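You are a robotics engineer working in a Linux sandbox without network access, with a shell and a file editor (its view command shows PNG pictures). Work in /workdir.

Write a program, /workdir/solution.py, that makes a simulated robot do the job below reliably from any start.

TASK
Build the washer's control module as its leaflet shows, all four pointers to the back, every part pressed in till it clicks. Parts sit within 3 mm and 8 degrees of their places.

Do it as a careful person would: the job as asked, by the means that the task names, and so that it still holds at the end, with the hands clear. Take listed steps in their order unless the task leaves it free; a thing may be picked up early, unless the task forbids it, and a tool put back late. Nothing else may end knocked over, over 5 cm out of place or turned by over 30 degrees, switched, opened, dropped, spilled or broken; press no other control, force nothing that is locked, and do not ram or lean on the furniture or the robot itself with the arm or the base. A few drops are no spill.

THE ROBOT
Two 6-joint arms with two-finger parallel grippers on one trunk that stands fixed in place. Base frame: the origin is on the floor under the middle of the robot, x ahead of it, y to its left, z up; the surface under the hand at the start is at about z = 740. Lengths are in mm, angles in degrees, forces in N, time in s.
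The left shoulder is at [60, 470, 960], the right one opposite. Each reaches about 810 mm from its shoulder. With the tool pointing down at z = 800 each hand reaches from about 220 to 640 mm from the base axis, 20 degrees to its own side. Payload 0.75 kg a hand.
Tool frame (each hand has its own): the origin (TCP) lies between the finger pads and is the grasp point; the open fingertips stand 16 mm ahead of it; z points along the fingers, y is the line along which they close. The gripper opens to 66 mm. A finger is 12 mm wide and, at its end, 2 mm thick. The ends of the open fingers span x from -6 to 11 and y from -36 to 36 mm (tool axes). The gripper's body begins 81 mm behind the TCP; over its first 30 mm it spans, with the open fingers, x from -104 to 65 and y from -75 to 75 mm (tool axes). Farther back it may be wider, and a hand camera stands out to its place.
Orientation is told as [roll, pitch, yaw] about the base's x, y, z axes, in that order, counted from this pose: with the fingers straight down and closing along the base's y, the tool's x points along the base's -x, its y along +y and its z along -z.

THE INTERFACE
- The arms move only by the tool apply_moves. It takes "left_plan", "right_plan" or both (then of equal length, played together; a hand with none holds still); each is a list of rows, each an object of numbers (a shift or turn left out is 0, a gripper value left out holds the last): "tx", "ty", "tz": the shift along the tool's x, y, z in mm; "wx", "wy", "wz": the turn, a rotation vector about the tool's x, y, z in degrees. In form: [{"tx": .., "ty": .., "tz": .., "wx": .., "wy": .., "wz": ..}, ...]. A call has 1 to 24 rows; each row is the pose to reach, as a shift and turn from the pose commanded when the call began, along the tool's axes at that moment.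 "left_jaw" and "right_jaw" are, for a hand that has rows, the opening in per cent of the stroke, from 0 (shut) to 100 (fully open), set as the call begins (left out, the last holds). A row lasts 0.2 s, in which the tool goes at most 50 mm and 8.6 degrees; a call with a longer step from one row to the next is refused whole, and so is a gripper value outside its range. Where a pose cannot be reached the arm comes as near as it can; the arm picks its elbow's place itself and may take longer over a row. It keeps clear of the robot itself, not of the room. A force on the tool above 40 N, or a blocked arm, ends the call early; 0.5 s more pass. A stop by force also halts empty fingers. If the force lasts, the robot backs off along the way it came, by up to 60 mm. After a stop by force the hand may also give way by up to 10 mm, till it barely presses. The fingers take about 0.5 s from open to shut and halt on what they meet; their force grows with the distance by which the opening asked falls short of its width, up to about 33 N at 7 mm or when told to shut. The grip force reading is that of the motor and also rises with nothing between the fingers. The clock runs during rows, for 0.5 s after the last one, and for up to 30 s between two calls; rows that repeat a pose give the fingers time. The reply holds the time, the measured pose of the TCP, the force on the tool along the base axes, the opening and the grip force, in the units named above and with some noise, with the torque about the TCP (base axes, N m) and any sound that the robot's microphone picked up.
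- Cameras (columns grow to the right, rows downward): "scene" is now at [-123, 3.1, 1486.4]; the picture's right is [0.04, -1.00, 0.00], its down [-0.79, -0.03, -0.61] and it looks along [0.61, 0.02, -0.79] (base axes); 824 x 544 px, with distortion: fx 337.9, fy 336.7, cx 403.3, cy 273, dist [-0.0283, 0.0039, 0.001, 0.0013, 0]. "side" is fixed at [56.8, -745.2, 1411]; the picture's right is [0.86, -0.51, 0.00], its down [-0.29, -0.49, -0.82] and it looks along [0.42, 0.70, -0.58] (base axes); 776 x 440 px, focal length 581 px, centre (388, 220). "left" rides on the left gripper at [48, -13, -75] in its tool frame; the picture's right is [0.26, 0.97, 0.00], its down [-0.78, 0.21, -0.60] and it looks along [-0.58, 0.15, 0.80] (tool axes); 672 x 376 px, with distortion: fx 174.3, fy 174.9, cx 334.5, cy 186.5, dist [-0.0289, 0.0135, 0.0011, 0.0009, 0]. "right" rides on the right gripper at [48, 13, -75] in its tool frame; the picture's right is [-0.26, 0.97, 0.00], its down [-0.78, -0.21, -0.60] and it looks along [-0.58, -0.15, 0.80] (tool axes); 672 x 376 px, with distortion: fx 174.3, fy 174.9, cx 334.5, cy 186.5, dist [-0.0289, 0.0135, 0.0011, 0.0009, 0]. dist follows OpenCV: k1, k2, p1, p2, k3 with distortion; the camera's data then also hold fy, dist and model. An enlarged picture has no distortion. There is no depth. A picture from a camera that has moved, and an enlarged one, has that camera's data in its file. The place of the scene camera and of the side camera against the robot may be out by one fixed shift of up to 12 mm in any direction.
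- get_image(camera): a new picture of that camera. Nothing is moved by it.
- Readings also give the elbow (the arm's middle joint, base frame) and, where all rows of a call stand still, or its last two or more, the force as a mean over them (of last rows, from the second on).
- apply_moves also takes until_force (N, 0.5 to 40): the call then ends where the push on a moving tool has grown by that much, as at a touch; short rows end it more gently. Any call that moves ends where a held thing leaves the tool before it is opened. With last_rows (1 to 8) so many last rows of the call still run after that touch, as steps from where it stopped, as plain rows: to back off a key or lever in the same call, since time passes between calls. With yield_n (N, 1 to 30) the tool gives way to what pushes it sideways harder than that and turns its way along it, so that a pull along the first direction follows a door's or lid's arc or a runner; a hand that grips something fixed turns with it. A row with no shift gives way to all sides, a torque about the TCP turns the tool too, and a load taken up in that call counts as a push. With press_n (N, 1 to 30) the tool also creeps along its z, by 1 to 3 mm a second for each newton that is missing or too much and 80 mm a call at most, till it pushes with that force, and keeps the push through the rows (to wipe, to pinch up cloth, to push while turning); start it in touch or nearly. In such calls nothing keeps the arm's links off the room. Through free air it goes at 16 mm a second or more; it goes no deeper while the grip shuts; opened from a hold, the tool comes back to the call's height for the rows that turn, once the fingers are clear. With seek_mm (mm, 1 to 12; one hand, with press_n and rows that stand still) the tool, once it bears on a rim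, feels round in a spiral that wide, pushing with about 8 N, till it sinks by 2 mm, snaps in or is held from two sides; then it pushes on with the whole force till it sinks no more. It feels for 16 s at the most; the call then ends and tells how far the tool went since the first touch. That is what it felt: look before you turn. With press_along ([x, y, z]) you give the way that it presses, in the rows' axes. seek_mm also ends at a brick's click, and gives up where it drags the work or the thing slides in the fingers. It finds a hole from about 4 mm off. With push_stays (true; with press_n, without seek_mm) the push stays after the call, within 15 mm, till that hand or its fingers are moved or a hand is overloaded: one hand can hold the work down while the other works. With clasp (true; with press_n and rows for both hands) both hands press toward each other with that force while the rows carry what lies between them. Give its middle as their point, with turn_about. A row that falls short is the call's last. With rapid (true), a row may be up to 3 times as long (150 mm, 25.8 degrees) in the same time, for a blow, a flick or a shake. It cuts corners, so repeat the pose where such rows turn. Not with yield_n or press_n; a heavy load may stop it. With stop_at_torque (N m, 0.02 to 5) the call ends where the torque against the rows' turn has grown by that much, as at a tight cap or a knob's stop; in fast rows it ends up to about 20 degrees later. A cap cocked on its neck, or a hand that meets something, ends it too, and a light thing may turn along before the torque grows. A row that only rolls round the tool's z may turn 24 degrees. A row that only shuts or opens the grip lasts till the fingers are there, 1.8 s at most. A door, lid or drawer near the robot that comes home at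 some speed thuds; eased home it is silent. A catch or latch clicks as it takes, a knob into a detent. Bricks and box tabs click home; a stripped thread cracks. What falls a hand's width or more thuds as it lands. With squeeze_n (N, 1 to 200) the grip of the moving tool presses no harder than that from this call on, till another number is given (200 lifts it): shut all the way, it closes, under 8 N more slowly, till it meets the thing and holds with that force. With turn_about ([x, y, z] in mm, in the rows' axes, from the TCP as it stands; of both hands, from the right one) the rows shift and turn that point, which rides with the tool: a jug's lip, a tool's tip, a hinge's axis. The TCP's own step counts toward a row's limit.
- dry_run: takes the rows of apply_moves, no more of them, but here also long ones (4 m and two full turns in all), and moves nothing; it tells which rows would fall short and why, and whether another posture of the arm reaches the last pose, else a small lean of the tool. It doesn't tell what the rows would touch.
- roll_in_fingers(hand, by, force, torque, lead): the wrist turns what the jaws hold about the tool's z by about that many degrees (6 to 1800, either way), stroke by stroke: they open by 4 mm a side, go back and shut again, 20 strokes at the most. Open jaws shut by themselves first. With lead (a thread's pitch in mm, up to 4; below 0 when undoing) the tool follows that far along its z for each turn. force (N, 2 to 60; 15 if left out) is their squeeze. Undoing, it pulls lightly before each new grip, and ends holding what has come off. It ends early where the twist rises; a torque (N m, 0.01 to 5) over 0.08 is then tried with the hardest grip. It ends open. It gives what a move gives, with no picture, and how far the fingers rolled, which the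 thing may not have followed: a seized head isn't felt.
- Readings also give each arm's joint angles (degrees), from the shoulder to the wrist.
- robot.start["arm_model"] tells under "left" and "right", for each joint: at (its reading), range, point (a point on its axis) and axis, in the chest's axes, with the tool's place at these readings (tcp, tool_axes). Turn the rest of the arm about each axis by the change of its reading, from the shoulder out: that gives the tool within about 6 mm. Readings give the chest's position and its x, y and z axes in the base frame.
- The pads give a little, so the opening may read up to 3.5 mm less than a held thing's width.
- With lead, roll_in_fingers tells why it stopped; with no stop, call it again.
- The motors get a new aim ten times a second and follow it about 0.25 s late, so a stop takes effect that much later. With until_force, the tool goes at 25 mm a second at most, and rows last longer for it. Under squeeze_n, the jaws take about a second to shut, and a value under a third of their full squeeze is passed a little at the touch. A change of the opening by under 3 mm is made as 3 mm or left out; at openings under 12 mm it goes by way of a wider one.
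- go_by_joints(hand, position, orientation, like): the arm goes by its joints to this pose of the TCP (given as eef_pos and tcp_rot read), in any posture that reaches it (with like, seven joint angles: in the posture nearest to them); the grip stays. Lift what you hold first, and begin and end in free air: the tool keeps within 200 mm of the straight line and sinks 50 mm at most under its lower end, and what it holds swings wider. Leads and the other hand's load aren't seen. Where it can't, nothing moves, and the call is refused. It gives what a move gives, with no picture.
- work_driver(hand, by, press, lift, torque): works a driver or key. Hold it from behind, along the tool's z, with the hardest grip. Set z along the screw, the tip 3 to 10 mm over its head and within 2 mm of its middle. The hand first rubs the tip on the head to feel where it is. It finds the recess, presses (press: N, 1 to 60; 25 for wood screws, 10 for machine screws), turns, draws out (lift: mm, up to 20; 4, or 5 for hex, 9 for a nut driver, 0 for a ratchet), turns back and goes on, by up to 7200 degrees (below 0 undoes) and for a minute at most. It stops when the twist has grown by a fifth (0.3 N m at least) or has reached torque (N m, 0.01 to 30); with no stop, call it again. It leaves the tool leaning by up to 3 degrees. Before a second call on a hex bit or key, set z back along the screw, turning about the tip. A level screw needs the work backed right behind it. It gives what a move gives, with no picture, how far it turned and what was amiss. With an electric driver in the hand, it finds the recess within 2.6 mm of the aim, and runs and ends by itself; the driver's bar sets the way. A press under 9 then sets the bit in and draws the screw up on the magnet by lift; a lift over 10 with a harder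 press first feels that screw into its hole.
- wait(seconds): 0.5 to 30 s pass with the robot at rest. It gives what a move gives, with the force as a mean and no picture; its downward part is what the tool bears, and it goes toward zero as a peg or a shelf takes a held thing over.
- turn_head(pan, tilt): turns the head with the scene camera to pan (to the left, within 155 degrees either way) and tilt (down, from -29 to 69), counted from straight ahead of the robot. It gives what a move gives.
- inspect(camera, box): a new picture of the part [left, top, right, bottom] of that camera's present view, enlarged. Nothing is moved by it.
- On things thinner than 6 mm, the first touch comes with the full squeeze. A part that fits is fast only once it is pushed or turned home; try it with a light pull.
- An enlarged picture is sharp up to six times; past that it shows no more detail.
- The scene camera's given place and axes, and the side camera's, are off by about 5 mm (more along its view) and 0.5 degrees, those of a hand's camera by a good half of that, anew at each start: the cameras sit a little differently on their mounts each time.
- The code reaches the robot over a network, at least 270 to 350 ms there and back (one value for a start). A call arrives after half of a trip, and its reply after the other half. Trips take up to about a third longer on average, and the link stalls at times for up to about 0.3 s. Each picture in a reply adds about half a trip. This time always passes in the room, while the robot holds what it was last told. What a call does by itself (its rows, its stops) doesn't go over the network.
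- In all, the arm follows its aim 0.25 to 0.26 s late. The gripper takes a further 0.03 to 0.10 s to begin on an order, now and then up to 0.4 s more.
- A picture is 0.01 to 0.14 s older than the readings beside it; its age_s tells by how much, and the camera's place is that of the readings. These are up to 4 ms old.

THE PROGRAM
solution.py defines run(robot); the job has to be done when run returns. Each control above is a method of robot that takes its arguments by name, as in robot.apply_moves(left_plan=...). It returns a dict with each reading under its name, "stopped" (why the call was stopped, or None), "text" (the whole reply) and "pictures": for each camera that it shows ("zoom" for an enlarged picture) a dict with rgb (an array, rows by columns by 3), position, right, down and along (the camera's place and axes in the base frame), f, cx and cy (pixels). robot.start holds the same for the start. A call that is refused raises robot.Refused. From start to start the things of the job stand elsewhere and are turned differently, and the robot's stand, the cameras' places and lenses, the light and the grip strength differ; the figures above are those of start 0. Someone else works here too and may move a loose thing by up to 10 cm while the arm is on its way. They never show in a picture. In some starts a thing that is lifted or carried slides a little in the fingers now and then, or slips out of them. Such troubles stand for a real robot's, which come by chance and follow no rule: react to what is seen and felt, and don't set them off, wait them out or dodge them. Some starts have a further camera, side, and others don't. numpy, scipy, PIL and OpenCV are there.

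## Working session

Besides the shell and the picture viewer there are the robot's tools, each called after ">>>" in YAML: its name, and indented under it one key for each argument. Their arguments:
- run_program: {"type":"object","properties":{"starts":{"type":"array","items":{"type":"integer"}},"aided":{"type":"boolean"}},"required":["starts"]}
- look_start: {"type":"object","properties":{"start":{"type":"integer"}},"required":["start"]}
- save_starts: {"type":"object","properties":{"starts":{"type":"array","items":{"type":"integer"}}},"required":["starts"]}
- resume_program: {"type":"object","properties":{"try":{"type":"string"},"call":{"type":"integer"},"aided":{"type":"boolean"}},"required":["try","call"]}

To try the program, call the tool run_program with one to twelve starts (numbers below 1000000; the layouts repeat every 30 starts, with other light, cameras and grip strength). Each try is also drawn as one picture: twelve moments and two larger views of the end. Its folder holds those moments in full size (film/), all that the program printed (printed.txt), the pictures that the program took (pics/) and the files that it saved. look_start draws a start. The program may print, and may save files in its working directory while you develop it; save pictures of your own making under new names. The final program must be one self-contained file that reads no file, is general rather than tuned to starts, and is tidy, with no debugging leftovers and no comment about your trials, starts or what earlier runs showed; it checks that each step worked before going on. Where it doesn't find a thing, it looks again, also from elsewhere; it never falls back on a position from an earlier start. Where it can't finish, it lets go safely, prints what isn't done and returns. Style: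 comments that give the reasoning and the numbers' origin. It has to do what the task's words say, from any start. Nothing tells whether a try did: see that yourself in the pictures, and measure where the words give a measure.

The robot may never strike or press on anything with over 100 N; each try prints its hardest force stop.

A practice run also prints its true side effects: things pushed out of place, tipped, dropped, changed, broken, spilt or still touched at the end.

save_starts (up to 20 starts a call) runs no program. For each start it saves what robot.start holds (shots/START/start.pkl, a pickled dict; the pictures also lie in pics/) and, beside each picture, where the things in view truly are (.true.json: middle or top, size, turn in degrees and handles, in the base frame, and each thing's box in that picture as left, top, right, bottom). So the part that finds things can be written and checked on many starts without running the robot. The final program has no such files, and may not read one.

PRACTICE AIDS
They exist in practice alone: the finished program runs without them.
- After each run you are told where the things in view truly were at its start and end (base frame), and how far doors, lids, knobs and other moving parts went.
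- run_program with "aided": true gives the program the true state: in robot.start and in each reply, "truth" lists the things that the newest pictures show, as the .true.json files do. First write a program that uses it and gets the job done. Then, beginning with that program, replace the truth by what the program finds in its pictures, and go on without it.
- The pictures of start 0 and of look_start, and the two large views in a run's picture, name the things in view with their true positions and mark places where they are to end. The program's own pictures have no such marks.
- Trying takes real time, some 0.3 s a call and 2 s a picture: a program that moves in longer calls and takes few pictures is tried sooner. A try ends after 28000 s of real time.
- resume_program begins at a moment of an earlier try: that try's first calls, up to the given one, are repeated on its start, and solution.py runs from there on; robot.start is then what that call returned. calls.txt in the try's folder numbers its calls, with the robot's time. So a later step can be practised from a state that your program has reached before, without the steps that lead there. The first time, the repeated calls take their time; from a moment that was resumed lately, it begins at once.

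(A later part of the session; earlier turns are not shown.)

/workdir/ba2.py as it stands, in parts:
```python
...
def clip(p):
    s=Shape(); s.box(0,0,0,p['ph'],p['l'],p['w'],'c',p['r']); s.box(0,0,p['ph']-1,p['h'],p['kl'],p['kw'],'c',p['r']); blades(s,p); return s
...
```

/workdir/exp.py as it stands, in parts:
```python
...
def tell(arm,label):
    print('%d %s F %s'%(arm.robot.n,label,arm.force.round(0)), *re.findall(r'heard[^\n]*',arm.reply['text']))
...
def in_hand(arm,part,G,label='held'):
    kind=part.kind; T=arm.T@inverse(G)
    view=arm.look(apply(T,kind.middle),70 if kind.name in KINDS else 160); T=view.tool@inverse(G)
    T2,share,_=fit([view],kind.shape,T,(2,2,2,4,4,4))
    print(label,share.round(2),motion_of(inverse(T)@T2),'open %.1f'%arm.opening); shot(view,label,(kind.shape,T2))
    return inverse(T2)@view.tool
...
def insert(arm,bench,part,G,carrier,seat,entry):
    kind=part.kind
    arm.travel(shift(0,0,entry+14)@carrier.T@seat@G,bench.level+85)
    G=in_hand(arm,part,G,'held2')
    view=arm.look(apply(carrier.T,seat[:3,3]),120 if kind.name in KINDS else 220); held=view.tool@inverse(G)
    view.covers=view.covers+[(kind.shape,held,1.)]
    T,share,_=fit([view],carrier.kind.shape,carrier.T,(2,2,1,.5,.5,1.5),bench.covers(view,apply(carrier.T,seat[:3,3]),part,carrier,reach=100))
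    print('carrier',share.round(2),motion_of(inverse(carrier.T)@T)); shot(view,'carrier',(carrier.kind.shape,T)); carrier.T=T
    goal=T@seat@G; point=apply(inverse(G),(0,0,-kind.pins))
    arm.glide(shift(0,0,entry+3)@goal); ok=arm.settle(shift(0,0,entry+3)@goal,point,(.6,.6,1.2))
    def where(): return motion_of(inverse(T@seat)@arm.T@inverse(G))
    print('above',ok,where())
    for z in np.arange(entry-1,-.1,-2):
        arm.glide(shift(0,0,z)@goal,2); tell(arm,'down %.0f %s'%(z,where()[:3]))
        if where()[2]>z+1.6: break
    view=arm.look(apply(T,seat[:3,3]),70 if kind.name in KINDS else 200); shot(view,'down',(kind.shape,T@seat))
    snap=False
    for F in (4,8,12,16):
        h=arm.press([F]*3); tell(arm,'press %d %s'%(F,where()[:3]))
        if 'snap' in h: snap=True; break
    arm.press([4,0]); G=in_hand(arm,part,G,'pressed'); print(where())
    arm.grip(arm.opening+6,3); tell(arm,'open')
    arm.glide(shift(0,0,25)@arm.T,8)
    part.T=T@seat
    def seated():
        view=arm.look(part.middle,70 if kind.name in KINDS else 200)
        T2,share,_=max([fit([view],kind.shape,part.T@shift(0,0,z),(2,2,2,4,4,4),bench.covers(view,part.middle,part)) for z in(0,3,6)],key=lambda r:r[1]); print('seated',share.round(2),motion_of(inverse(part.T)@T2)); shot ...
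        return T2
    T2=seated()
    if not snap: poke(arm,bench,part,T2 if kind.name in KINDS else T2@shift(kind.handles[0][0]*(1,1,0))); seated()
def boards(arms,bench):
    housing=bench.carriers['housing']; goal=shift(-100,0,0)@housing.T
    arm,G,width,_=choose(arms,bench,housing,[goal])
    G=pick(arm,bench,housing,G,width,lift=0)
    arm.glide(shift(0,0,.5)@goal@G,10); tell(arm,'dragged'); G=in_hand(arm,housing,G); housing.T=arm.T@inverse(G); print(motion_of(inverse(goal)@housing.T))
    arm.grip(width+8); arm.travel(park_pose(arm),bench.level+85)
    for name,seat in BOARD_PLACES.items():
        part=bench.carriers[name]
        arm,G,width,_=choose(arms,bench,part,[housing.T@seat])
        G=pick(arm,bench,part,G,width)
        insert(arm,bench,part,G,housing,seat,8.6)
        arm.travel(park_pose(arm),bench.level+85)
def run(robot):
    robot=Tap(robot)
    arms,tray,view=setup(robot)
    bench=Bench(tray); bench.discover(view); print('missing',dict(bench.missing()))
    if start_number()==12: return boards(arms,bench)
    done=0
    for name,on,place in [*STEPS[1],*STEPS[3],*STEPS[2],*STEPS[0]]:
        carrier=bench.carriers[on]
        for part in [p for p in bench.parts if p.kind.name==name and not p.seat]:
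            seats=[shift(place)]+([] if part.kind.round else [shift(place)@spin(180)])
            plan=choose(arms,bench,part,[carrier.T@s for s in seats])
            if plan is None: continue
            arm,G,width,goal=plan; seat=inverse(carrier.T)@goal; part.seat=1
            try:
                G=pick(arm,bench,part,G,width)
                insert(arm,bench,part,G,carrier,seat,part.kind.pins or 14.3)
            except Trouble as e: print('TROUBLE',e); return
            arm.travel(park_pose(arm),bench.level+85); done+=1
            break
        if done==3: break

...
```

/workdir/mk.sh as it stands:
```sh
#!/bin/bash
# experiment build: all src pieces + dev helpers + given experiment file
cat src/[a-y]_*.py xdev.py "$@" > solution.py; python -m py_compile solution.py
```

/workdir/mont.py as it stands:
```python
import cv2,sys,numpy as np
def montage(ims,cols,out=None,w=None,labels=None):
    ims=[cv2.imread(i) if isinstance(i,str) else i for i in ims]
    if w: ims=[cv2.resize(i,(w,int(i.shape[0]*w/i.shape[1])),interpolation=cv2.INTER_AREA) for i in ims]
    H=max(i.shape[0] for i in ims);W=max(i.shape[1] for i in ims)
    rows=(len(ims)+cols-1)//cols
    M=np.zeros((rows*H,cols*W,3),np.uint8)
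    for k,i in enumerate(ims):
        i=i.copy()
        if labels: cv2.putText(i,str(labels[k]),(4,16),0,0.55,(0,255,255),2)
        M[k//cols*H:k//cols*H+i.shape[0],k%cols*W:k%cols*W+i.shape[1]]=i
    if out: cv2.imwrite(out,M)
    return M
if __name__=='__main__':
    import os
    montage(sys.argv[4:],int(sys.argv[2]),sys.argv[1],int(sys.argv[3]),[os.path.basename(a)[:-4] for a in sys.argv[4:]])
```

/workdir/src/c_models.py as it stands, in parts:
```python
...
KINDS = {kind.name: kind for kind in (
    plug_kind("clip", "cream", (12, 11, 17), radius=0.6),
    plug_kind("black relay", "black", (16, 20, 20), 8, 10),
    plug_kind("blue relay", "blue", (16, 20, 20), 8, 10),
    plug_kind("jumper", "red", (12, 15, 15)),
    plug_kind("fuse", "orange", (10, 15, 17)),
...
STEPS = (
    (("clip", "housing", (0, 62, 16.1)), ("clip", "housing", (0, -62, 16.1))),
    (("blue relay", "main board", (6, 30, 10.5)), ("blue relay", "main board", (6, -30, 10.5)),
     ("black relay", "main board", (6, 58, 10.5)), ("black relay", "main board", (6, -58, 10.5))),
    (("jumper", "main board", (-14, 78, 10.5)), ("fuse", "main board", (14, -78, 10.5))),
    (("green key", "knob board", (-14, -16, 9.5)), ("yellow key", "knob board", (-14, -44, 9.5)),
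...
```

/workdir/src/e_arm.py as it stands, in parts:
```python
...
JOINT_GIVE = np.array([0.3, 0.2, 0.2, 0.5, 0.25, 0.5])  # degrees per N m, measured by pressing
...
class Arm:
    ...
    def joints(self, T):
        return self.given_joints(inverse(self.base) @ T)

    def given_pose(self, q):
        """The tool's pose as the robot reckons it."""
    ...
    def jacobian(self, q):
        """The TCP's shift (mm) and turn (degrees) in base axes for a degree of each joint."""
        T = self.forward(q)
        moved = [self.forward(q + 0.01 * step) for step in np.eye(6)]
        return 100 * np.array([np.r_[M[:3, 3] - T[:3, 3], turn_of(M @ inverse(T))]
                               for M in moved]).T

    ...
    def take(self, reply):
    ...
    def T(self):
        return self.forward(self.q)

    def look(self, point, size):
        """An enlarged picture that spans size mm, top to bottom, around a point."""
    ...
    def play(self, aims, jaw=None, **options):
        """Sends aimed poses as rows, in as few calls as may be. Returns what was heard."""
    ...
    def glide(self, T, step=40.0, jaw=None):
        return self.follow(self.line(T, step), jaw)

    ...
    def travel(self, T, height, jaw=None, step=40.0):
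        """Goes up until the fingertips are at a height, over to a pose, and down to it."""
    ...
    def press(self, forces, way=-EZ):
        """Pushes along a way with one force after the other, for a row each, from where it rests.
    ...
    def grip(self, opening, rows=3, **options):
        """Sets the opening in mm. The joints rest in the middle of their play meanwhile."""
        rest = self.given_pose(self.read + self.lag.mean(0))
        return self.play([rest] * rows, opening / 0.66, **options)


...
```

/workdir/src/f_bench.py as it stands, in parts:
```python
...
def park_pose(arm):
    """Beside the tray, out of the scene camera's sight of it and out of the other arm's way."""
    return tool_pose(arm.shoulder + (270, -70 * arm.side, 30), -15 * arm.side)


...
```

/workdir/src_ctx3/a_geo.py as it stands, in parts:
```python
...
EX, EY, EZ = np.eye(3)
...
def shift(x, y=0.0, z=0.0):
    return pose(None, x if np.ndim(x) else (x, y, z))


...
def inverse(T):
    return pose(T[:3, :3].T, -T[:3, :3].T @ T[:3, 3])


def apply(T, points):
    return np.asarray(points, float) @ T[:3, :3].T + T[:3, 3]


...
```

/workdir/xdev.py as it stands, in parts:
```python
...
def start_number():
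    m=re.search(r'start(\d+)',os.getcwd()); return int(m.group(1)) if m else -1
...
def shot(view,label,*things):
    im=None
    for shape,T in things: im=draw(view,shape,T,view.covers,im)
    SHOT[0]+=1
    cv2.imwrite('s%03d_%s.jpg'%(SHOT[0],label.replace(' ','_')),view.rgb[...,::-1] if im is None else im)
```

View /workdir/tmp/o.png

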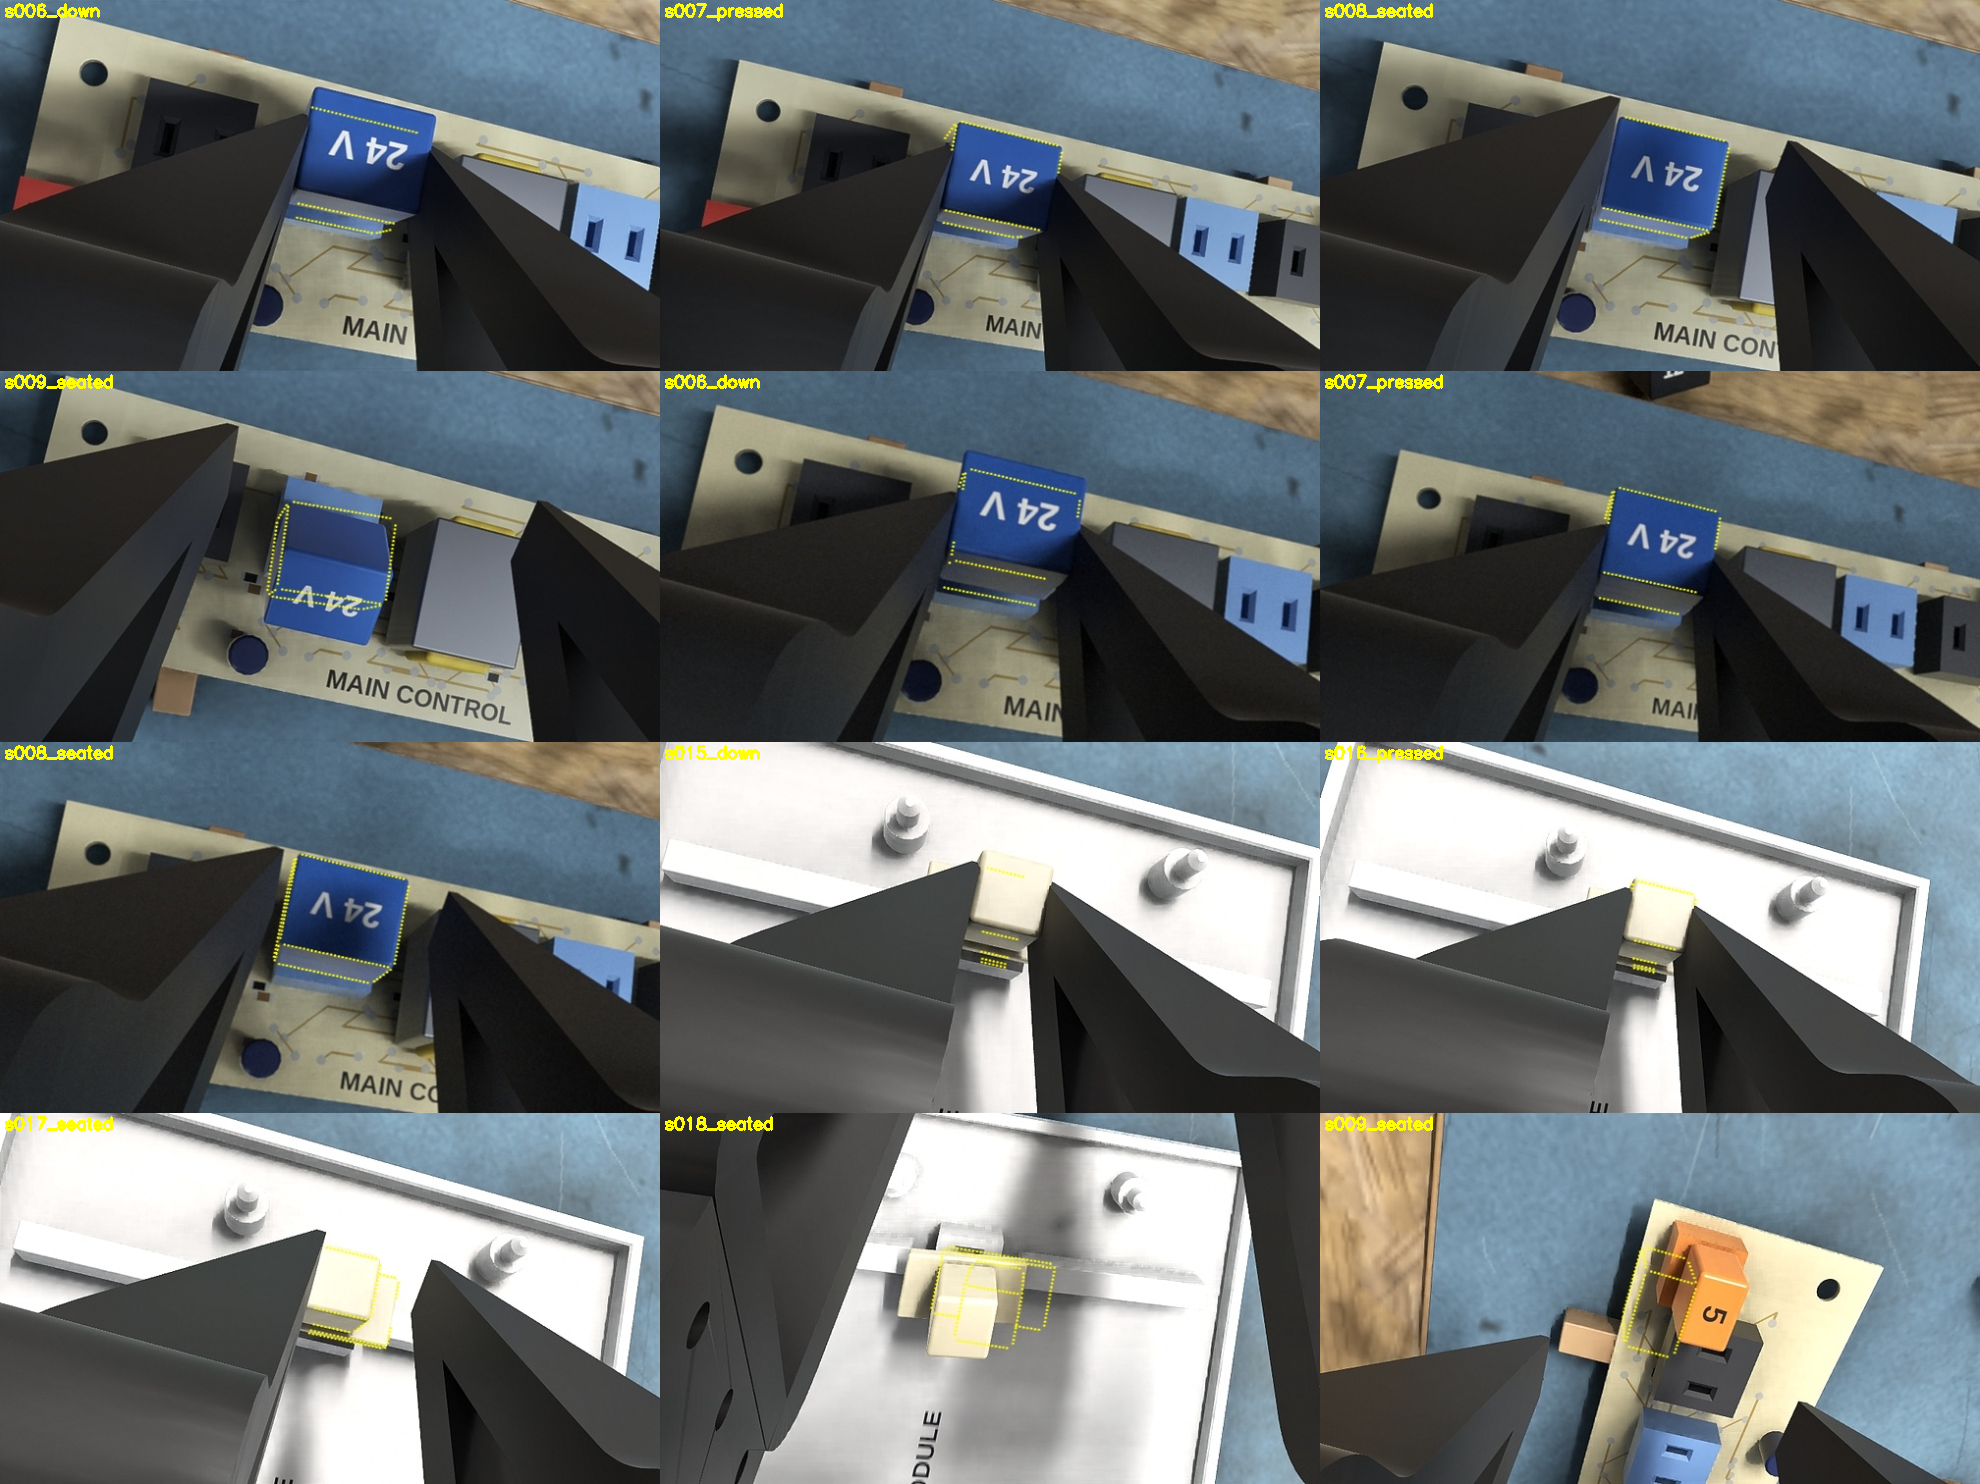

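View /workdir/runs/015_start0/film.png

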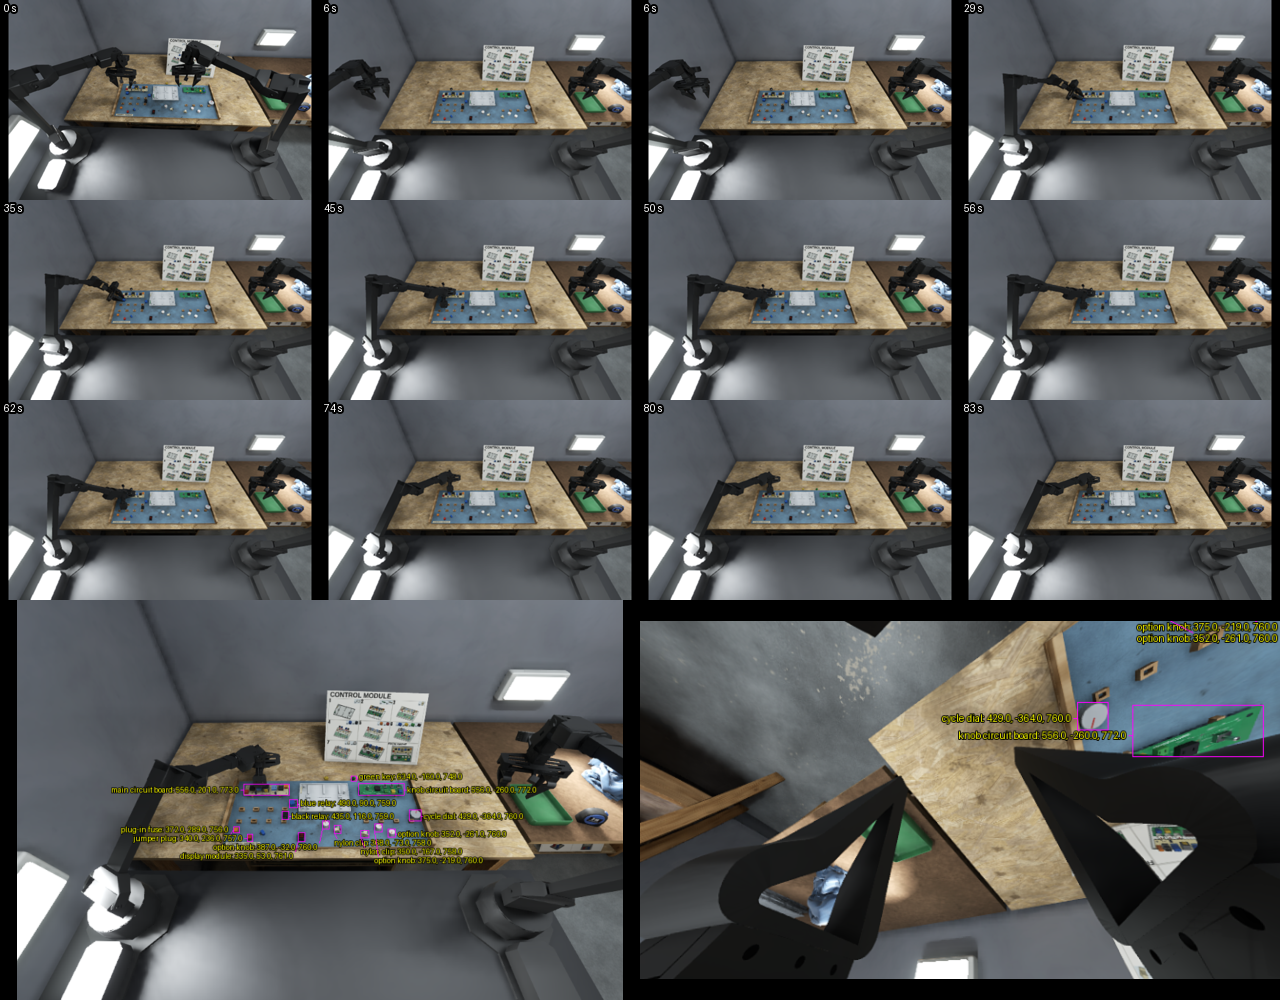

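```bash
cd /workdir
cp exp.py exp_a.py && python - <<'E'
s=open('/workdir/exp.py').read()
a=s.index("    view=arm.look(apply(T,seat[:3,3]),70 if kind.name in KINDS else 200); shot(view,'down'")
b=s.index("def boards(")
s=s[:a]+'''    n=start_number()
    def side(label):
        pic=arm.robot.start['pictures']['scene']; 
        view=arm.look(apply(T,seat[:3,3]),50); shot(view,label)
    side('down')
    if n in(0,90):
        down=(inverse(arm.aim)[:3,:3]@-EZ).tolist()
        r=arm.robot.apply_moves(**{arm.name+'_plan':[{}]*3},press_n=22,seek_mm=3,press_along=down); print(r['text']); arm.take(r); print(where()); side('seek'); return
    if n==30:
        base=arm.T
        for dx,dy in [(0,0),(0,1),(0,2),(0,3),(0,1),(0,-1),(0,-2),(0,-3),(0,0),(2,0),(4,0),(0,0),(-2,0),(-4,0),(0,0)]:
            q=arm.joints(shift(dx,dy,0)@base); torque=arm.jacobian(q)[:3].T@-EZ*180/np.pi/1000
            lag=arm.lag.mean(0)+(arm.lag[1]-arm.lag[0])/2*np.clip(torque/.02,-1,1)
            arm.play([arm.given_pose(q-arm.offsets+lag+JOINT_GIVE*torque*5)]*3); tell(arm,'wiggle %d %d %s'%(dx,dy,where()[:3]))
        side('wiggled')
    for F in (4,8,12,16,19,22,25,28):
        h=arm.press([F]*5); tell(arm,'press %d %s'%(F,where()[:3]))
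        if F>10: G=in_hand(arm,part,G,'pressed'); print(where())
        if 'snap' in h: break
    arm.press([4,0]); arm.grip(arm.opening+6,3); arm.glide(shift(0,0,25)@arm.T,8); side('end')
'''+s[b:]
s=s.replace("[*STEPS[1],*STEPS[3],*STEPS[2],*STEPS[0]]:","[STEPS[3][3]] if start_number() in(60,90) else STEPS[1]:").replace("            arm.travel(park_pose(arm),bench.level+85); done+=1\n            break\n        if done==3: break","            return")
open('/workdir/exp.py','w').write(s)
E
./mk.sh x_setup.py exp.py
```

```text
(no output)
```

>>> run_program:
  starts: [0,30,60,90]

```text
start 0: the program ran to its end; ended at 66 s after 30 calls; force stops 0; side effects: module relay is still touched; picture: runs/016_start0/film.png
truly, at the start (base frame, mm): nylon clip middle [368.0, -73.0, 758.0], turned 99.0 degrees; nylon clip middle [350.0, -167.0, 758.0], turned -19.0 degrees; main circuit board middle [556.0, 200.0, 773.0], turned -90.0 degrees; knob circuit board middle [556.0, -260.0, 772.0], turned -90.0 degrees; black relay middle [639.0, 232.0, 750.0], turned -58.0 degrees; blue relay middle [504.0, 265.0, 759.0], turned 170.0 degrees; blue relay middle [490.0, 90.0, 759.0], turned -159.0 degrees; black relay middle [435.0, 116.0, 759.0], turned -97.0 degrees; jumper plug middle [340.0, 236.0, 757.0], turned -84.0 degrees; plug-in fuse middle [372.0, 289.0, 756.0], turned -90.0 degrees; cycle dial middle [429.0, -364.0, 760.0], turned -112.0 degrees; option knob middle [375.0, -219.0, 760.0], turned -175.0 degrees; option knob middle [387.0, -32.0, 760.0], turned -58.0 degrees; option knob middle [352.0, -261.0, 760.0], turned 57.0 degrees; display module middle [335.0, 53.0, 761.0], turned -4.0 degrees; green key middle [634.0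, -160.0, 748.0], turned -82.0 degrees
truly, at the end (base frame, mm): nylon clip middle [368.0, -73.0, 758.0], turned 99.0 degrees; nylon clip middle [350.0, -167.0, 758.0], turned -19.0 degrees; main circuit board middle [560.0, 197.0, 773.0], turned -92.0 degrees; knob circuit board middle [556.0, -260.0, 772.0], turned -90.0 degrees; black relay middle [639.0, 232.0, 750.0], turned -58.0 degrees; blue relay middle [565.0, 228.0, 783.0], turned 88.0 degrees; blue relay middle [490.0, 90.0, 759.0], turned -159.0 degrees; black relay middle [435.0, 116.0, 759.0], turned -97.0 degrees; jumper plug middle [340.0, 236.0, 757.0], turned -84.0 degrees; plug-in fuse middle [372.0, 289.0, 756.0], turned -90.0 degrees; cycle dial middle [429.0, -364.0, 760.0], turned -112.0 degrees; option knob middle [375.0, -219.0, 760.0], turned -175.0 degrees; option knob middle [387.0, -32.0, 760.0], turned -58.0 degrees; option knob middle [352.0, -261.0, 760.0], turned 57.0 degrees; display module middle [335.0, 53.0, 761.0], turned -4.0 degrees; green key middle [634.0, -160.0, 748.0], turned -82.0 degrees

start 30: the program ran to its end; ended at 258 s after 115 calls; force stops 0; side effects: none; picture: runs/016_start30/film.png
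truly, at the start (base frame, mm): nylon clip middle [368.0, -74.0, 758.0], turned 99.0 degrees; nylon clip middle [350.0, -167.0, 758.0], turned -19.0 degrees; main circuit board middle [556.0, 200.0, 773.0], turned -90.0 degrees; knob circuit board middle [556.0, -260.0, 772.0], turned -90.0 degrees; black relay middle [639.0, 232.0, 750.0], turned -58.0 degrees; blue relay middle [504.0, 265.0, 759.0], turned 170.0 degrees; blue relay middle [490.0, 90.0, 759.0], turned -159.0 degrees; black relay middle [435.0, 116.0, 759.0], turned -97.0 degrees; jumper plug middle [340.0, 235.0, 757.0], turned -84.0 degrees; plug-in fuse middle [372.0, 289.0, 756.0], turned -90.0 degrees; cycle dial middle [429.0, -364.0, 760.0], turned -112.0 degrees; option knob middle [375.0, -219.0, 760.0], turned -175.0 degrees; option knob middle [387.0, -32.0, 760.0], turned -58.0 degrees; option knob middle [352.0, -261.0, 760.0], turned 57.0 degrees; display module middle [335.0, 53.0, 761.0], turned -4.0 degrees; green key middle [634.0, -160.0, 748.0], turned -82.0 degrees
truly, at the end (base frame, mm): nylon clip middle [368.0, -73.0, 758.0], turned 99.0 degrees; nylon clip middle [350.0, -168.0, 758.0], turned -19.0 degrees; main circuit board middle [559.0, 196.0, 773.0], turned -90.0 degrees; knob circuit board middle [556.0, -260.0, 772.0], turned -90.0 degrees; black relay middle [639.0, 232.0, 750.0], turned -58.0 degrees; blue relay middle [547.0, 222.0, 778.0], turned 101.0 degrees; blue relay middle [490.0, 90.0, 759.0], turned -159.0 degrees; black relay middle [435.0, 116.0, 759.0], turned -97.0 degrees; jumper plug middle [340.0, 235.0, 757.0], turned -84.0 degrees; plug-in fuse middle [372.0, 289.0, 756.0], turned -90.0 degrees; cycle dial middle [429.0, -364.0, 760.0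], turned -112.0 degrees; option knob middle [375.0, -219.0, 760.0], turned -175.0 degrees; option knob middle [387.0, -32.0, 760.0], turned -58.0 degrees; option knob middle [352.0, -261.0, 760.0], turned 57.0 degrees; display module middle [335.0, 53.0, 761.0], turned -4.0 degrees; green key middle [634.0, -160.0, 748.0], turned -82.0 degrees

start 60: the program ran to its end; ended at 247 s after 97 calls; force stops 0; side effects: none; picture: runs/016_start60/film.png
truly, at the start (base frame, mm): nylon clip middle [368.0, -74.0, 758.0], turned 99.0 degrees; nylon clip middle [350.0, -167.0, 758.0], turned -19.0 degrees; main circuit board middle [556.0, 200.0, 773.0], turned -90.0 degrees; knob circuit board middle [556.0, -260.0, 772.0], turned -90.0 degrees; black relay middle [639.0, 232.0, 750.0], turned -58.0 degrees; blue relay middle [504.0, 265.0, 759.0], turned 170.0 degrees; blue relay middle [490.0, 90.0, 759.0], turned -159.0 degrees; black relay middle [435.0, 116.0, 759.0], turned -97.0 degrees; jumper plug middle [340.0, 235.0, 757.0], turned -84.0 degrees; plug-in fuse middle [372.0, 289.0, 756.0], turned -90.0 degrees; cycle dial middle [429.0, -364.0, 760.0], turned -112.0 degrees; option knob middle [375.0, -219.0, 760.0], turned -175.0 degrees; option knob middle [387.0, -32.0, 760.0], turned -58.0 degrees; option knob middle [352.0, -261.0, 760.0], turned 57.0 degrees; display module middle [335.0, 53.0, 761.0], turned -4.0 degrees; green key middle [634.0, -160.0, 748.0], turned -82.0 degrees
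truly, at the end (base frame, mm): nylon clip middle [368.0, -74.0, 758.0], turned 99.0 degrees; nylon clip middle [350.0, -168.0, 758.0], turned -19.0 degrees; main circuit board middle [556.0, 200.0, 773.0], turned -90.0 degrees; knob circuit board middle [553.0, -260.0, 772.0], turned -88.0 degrees; black relay middle [639.0, 232.0, 750.0], turned -58.0 degrees; blue relay middle [504.0, 265.0, 759.0], turned 169.0 degrees; blue relay middle [490.0, 90.0, 759.0], turned -159.0 degrees; black relay middle [435.0, 115.0, 759.0], turned -97.0 degrees; jumper plug middle [340.0, 235.0, 757.0], turned -84.0 degrees; plug-in fuse middle [372.0, 289.0, 756.0], turned -90.0 degrees; cycle dial middle [429.0, -364.0, 760.0], turned -112.0 degrees; option knob middle [375.0, -219.0, 760.0], turned -175.0 degrees; option knob middle [387.0, -32.0, 760.0], turned -58.0 degrees; option knob middle [352.0, -261.0, 760.0], turned 56.0 degrees; display module middle [407.0, 60.0, 761.0], turned -4.0 degrees; green key middle [634.0, -160.0, 748.0], turned -82.0 degrees

start 90: the program ran to its end; ended at 230 s after 82 calls; force stops 0; side effects: module display is still touched; picture: runs/016_start90/film.png
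truly, at the start (base frame, mm): nylon clip middle [368.0, -73.0, 758.0], turned 99.0 degrees; nylon clip middle [350.0, -167.0, 758.0], turned -19.0 degrees; main circuit board middle [556.0, 200.0, 773.0], turned -90.0 degrees; knob circuit board middle [556.0, -260.0, 772.0], turned -90.0 degrees; black relay middle [639.0, 232.0, 750.0], turned -58.0 degrees; blue relay middle [504.0, 265.0, 759.0], turned 170.0 degrees; blue relay middle [490.0, 90.0, 759.0], turned -159.0 degrees; black relay middle [435.0, 116.0, 759.0], turned -97.0 degrees; jumper plug middle [340.0, 236.0, 757.0], turned -84.0 degrees; plug-in fuse middle [372.0, 289.0, 756.0], turned -90.0 degrees; cycle dial middle [429.0, -364.0, 760.0], turned -112.0 degrees; option knob middle [375.0, -219.0, 760.0], turned -175.0 degrees; option knob middle [387.0, -32.0, 760.0], turned -58.0 degrees; option knob middle [352.0, -261.0, 760.0], turned 57.0 degrees; display module middle [335.0, 53.0, 761.0], turned -4.0 degrees; green key middle [634.0, -160.0, 748.0], turned -82.0 degrees
truly, at the end (base frame, mm): nylon clip middle [368.0, -73.0, 758.0], turned 99.0 degrees; nylon clip middle [350.0, -167.0, 758.0], turned -19.0 degrees; main circuit board middle [556.0, 200.0, 773.0], turned -90.0 degrees; knob circuit board middle [561.0, -256.0, 772.0], turned -91.0 degrees; black relay middle [639.0, 232.0, 750.0], turned -58.0 degrees; blue relay middle [504.0, 265.0, 759.0], turned 170.0 degrees; blue relay middle [490.0, 90.0, 759.0], turned -159.0 degrees; black relay middle [435.0, 116.0, 759.0], turned -97.0 degrees; jumper plug middle [340.0, 236.0, 757.0], turned -84.0 degrees; plug-in fuse middle [372.0, 289.0, 756.0], turned -90.0 degrees; cycle dial middle [429.0, -364.0, 760.0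], turned -112.0 degrees; option knob middle [375.0, -219.0, 760.0], turned -175.0 degrees; option knob middle [387.0, -32.0, 760.0], turned -58.0 degrees; option knob middle [352.0, -261.0, 760.0], turned 57.0 degrees; display module middle [563.0, -240.0, 778.0], turned -91.0 degrees; green key middle [634.0, -160.0, 748.0], turned -82.0 degrees
```

```bash
cd /workdir && for n in 0 30 60 90; do echo == $n; grep -v "^left 8\|^right 8\|^True\|^tray" runs/016_start$n/log.txt | cut -c1-420; done; python mont.py tmp/o.png 3 660 runs/016_start0/s00[67]*.jpg runs/016_start30/s00[67]*.jpg  runs/016_start30/s01[0-2]*.jpg runs/016_start90/s00[67]*.jpg
```

```text
== 0
missing {'black relay': 1}
plan blue relay left 5.2 lean 45 45 tip [ 2.25  0.   14.33] 20.0
hover 0.92 [-0.58 -0.05 -0.85 -0.38 -0.42  0.35]
at True True [-0.53 -0.69 -0.11]
18 shut F [ 4. -0.  0.]
held 1.0 [-0.03  0.14  1.81  0.78  0.13 -0.31] open 18.5
held2 0.99 [-2.09 -0.68 -0.18 -2.65  3.21  0.74] open 18.5
carrier 0.96 [-0.44 -0.25  0.44 -0.08 -0.08  0.02]
above True [ 0.31 -0.16 10.93  0.04 -0.21  0.37]
26 down 7 [0.26 0.64 7.49] F [ 0. -1.  3.]
27 down 5 [-1.09  0.67  6.93] F [ 0. -0.  4.]
clock: 65.7
left_eef_pos: [547.1, 239.2, 795.9]
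left_tcp_rot: [6.0, 40.9, -174.4]
left_contact_force: [-3.0, 1.4, 10.2]
left_mean force: [0.06, 0.1, 10.1]
left_moment: [0.1, -0.13, 0.18]
left_opening: 18.5
left_grasp_force: 32.7
left_joint angles: [32.1, 35.1, 0.0, 103.5, -79.0, 18.7, -72.5]
left_elbow: [247.0, 352.0, 1171.0]
right_eef_pos: [332.5, -540.5, 1000.1]
right_tcp_rot: [0.1, 1.1, -15.0]
right_contact_force: [0.8, -0.1, -1.2]
right_mean force: [1.07, -0.28, -0.27]
right_moment: [0.03, 0.02, -0.04]
right_opening: 66.1
right_grasp_force: 0.1
right_joint angles: [-14.6, -12.6, 0.0, 115.3, 0.1, 78.4, 0.3]
right_elbow: [52.9, -468.1, 1266.1]
left joints allow a turn about the tool's z of: [100.0, -250.0]
the left tool went since the first touch: [0.6, -2.2, -3.8]
chest position: [-0.2, 0.0, 960.1]
chest axes: [[1.0, 0.0, 0.0002], [0.0, 1.0, 0.0], [-0.0002, 0.0, 1.0]]
head pan, tilt: [0.1, 50.0]
[-2.45  3.08  1.75  0.17  0.76 -1.16]
== 30
missing {'black relay': 1}
plan blue relay left 5.2 lean 45 45 tip [ 2.25  0.   14.33] 20.0
hover 0.98 [-0.62  0.59 -1.02  0.66 -0.05  0.17]
at True True [-0.1   0.37  0.71]
66 shut F [-1.  0.  1.]
held 0.98 [ 0.26 -0.6   3.63 -0.1   0.24  0.14] open 18.2
held2 0.95 [-0.1  -0.12 -0.44 -0.44 -0.67  0.36] open 18.2
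carrier 0.98 [-0.33 -0.33 -0.01 -0.11  0.16 -0.03]
above False [ 1.2  -0.57  9.9  -0.11 -0.3   0.01]
79 down 7 [0.29 0.19 7.61] F [-5.  2.  3.]
80 down 5 [-0.96  0.8   7.48] F [-5.  3.  5.]
82 wiggle 0 0 [-1.2   0.92  7.43] F [1. 1. 8.]
83 wiggle 0 1 [-1.2   0.93  7.33] F [1. 0. 8.]
84 wiggle 0 2 [-0.99  0.82  7.32] F [ 3. -2.  9.]
85 wiggle 0 3 [-0.99  0.82  7.32] F [ 1. -2.  9.]
86 wiggle 0 1 [-0.85  0.81  7.27] F [-0. -1. 10.]
87 wiggle 0 -1 [-0.82  0.77  7.24] F [-1.  2. 11.]
88 wiggle 0 -2 [-0.83  0.84  7.25] F [-2.  3. 10.]
89 wiggle 0 -3 [-0.81  0.87  7.33] F [-2.  4. 10.]
90 wiggle 0 0 [-1.03  1.04  7.25] F [-1.  0.  9.]
91 wiggle 2 0 [-0.99  1.1   7.21] F [-3.  1. 10.]
92 wiggle 4 0 [-1.07  1.02  7.19] F [-5.  4. 11.]
93 wiggle 0 0 [-1.52  1.52  7.35] F [-1.  1.  9.]
94 wiggle -2 0 [-1.47  1.55  7.31] F [ 5. -2. 10.]
95 wiggle -4 0 [-1.31  1.49  7.35] F [ 7. -2.  9.]
96 wiggle 0 0 [-1.04  1.43  7.27] F [-1.  1. 10.]
98 press 4 [-1.12  1.56  7.34] F [-2.  2.  9.]
99 press 8 [-0.79  1.08  7.21] F [ 1. -1. 13.]
100 press 12 [-0.38  0.98  7.1 ] F [ 1. -1. 14.]
pressed 0.96 [-0.47  0.41  0.19  1.25  1.41 -0.61] open 18.2
[-1.21  3.52  7.24  1.08  1.54 -1.22]
102 press 16 [-0.71  1.39  7.14] F [-1.  1. 18.]
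pressed 0.96 [-0.12 -0.01  0.03 -0.02  0.31 -0.03] open 18.2
[-1.24  3.52  7.14  1.08  1.8  -1.22]
104 press 19 [-0.63  1.57  6.97] F [ 2. -0. 21.]
pressed 0.96 [-0.1  -0.01  0.09 -0.04  0.37 -0.02] open 18.2
[-1.09  3.47  7.14  0.98  2.21 -1.33]
106 press 22 [0.82 1.4  6.09] F [-1.  0. 25.]
pressed 0.97 [-1.25  0.02  1.   -0.19  4.15 -0.02] open 18.2
[-0.7   3.53  7.13  0.91  6.13 -1.2 ]
108 press 25 [2.54 1.43 4.75] F [-2.  1. 22.]
pressed 0.95 [ 1.1  -0.    1.43 -0.17 -1.05 -0.1 ] open 18.2
[ 3.75  3.59  5.9   0.54  4.51 -1.2 ]
110 press 28 [12.84 -1.03 -9.61] F [ 0.  0. 18.]
pressed 0.48 [-1.68  0.44 -0.14  1.89  2.42 -0.75] open 18.6
[10.72  1.55 -9.44  1.44  5.35 -2.36]
== 60
missing {'black relay': 1}
plan display right 0.4 lean 0 0 tip [0.   5.25 3.5 ] 20.0
hover 0.11 [-0.71 -0.14  0.02  0.03  0.12  1.01]
at False False [-1.89 -1.77 -5.67]
70 shut F [4. 9. 0.]
held 0.13 [ 0.17  0.52  0.56  0.27 -0.67 -0.73] open 0.0
held2 0.47 [-0.61 -0.22  1.48  3.66  3.12  0.86] open 0.0
carrier 0.95 [ 0.12  0.04 -0.18  0.05  0.24  0.06]
above True [ 0.19 -0.42 10.6  -0.21  0.09 -0.04]
78 down 7 [-0.19  0.01 10.15] F [ 1. -0. 15.]
80 press 4 [-0.3   0.06 10.17] F [ 2.  2. 10.]
81 press 8 [-0.28 -0.03 10.07] F [ 3.  2. 14.]
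82 press 12 [-0.27 -0.02 10.07] F [ 7.  4. 17.]
pressed 0.6 [-0.9  -2.05  3.47 -2.96  1.78 -0.42] open 0.0
[-2.79 -2.12 13.26 -2.91  1.43 -0.33]
84 press 16 [-1.45 -2.1  13.44] F [10.  6. 19.]
pressed 0.59 [ 0.08 -0.05 -0.09 -0.18 -0.65 -0.56] open 0.0
[-2.87 -2.24 12.81 -2.88  0.19 -0.76]
86 press 19 [-1.85 -2.32 13.1 ] F [10.  5. 22.]
pressed 0.58 [ 0.07 -0.01 -0.02 -0.14 -1.08 -0.08] open 0.0
[-3.12 -2.21 12.93 -2.88 -1.2  -0.74]
88 press 22 [-2.06 -2.43 12.93] F [13.  6. 22.]
pressed 0.59 [ 0.1  -0.03 -0.14 -0.4  -1.23 -0.16] open 0.0
[-3.16 -2.64 12.56 -3.01 -3.   -0.83]
90 press 25 [-2.25 -2.4  12.7 ] F [12.  6. 27.]
pressed 0.68 [-0.16 -0.85  3.22  0.43 -7.78 -0.96] open 0.0
[ -3.83  -3.28  15.83  -2.37 -11.27  -1.52]
92 press 28 [-2.82 -3.25 15.79] F [12.  6. 30.]
pressed 0.64 [-0.2   0.14 -0.69 -0.27  1.58  0.23] open 0.0
[ -4.05  -3.17  15.01  -2.43 -10.12  -1.3 ]
== 90
missing {'black relay': 1}
plan display right 0.4 lean 5 5 tip [0.  0.  3.5] 28.0
hover 0.96 [ 0.3  -0.61 -0.49  0.21 -1.64 -0.49]
at True False [-0.74 -0.89 -2.51]
65 shut F [-4. -5.  1.]
held 1.0 [-1.6  -0.44  1.02 -0.23  3.88 -0.  ] open 26.9
held2 1.0 [ 0.03  0.08 -1.5  -0.27  0.03  0.22] open 26.9
carrier 0.92 [ 0.08 -0.07 -0.28  0.09  0.1  -0.08]
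above True [-0.19  0.29 11.44 -0.1   0.31  0.06]
78 down 7 [-0.34 -0.39  7.56] F [1. 1. 4.]
79 down 5 [0.6  0.03 7.13] F [ 1.  1. 15.]
clock: 229.6
left_eef_pos: [342.2, 535.1, 1015.7]
left_tcp_rot: [-3.1, -1.9, 17.3]
left_contact_force: [-0.2, 0.2, 0.3]
left_mean force: [0.19, -0.04, -0.05]
left_moment: [-0.01, 0.02, 0.0]
left_opening: 66.1
left_grasp_force: 0.1
left_joint angles: [-15.0, -13.7, 0.0, 113.4, 3.0, 78.4, 1.6]
left_elbow: [47.0, 466.9, 1265.9]
right_eef_pos: [557.3, -238.9, 794.2]
right_tcp_rot: [-4.2, 10.6, 178.3]
right_contact_force: [6.9, 1.5, 12.2]
right_mean force: [-0.19, -0.2, 10.46]
right_moment: [-0.1, 0.04, -0.01]
right_opening: 26.9
right_grasp_force: 32.6
right_joint angles: [25.3, 43.1, 0.0, 76.5, -1.4, 49.0, -152.6]
right_elbow: [284.9, -363.9, 1138.0]
right joints allow a turn about the tool's z of: [320.0, -20.0]
the right tool went since the first touch: [2.3, 2.7, -5.0]
chest position: [-0.0, 0.0, 960.2]
chest axes: [[1.0, 0.0, 0.0002], [0.0, 1.0, -0.0001], [-0.0002, 0.0001, 1.0]]
head pan, tilt: [0.0, 50.0]
[ 3.01  2.69  2.38  0.41 -0.94 -0.75]
```

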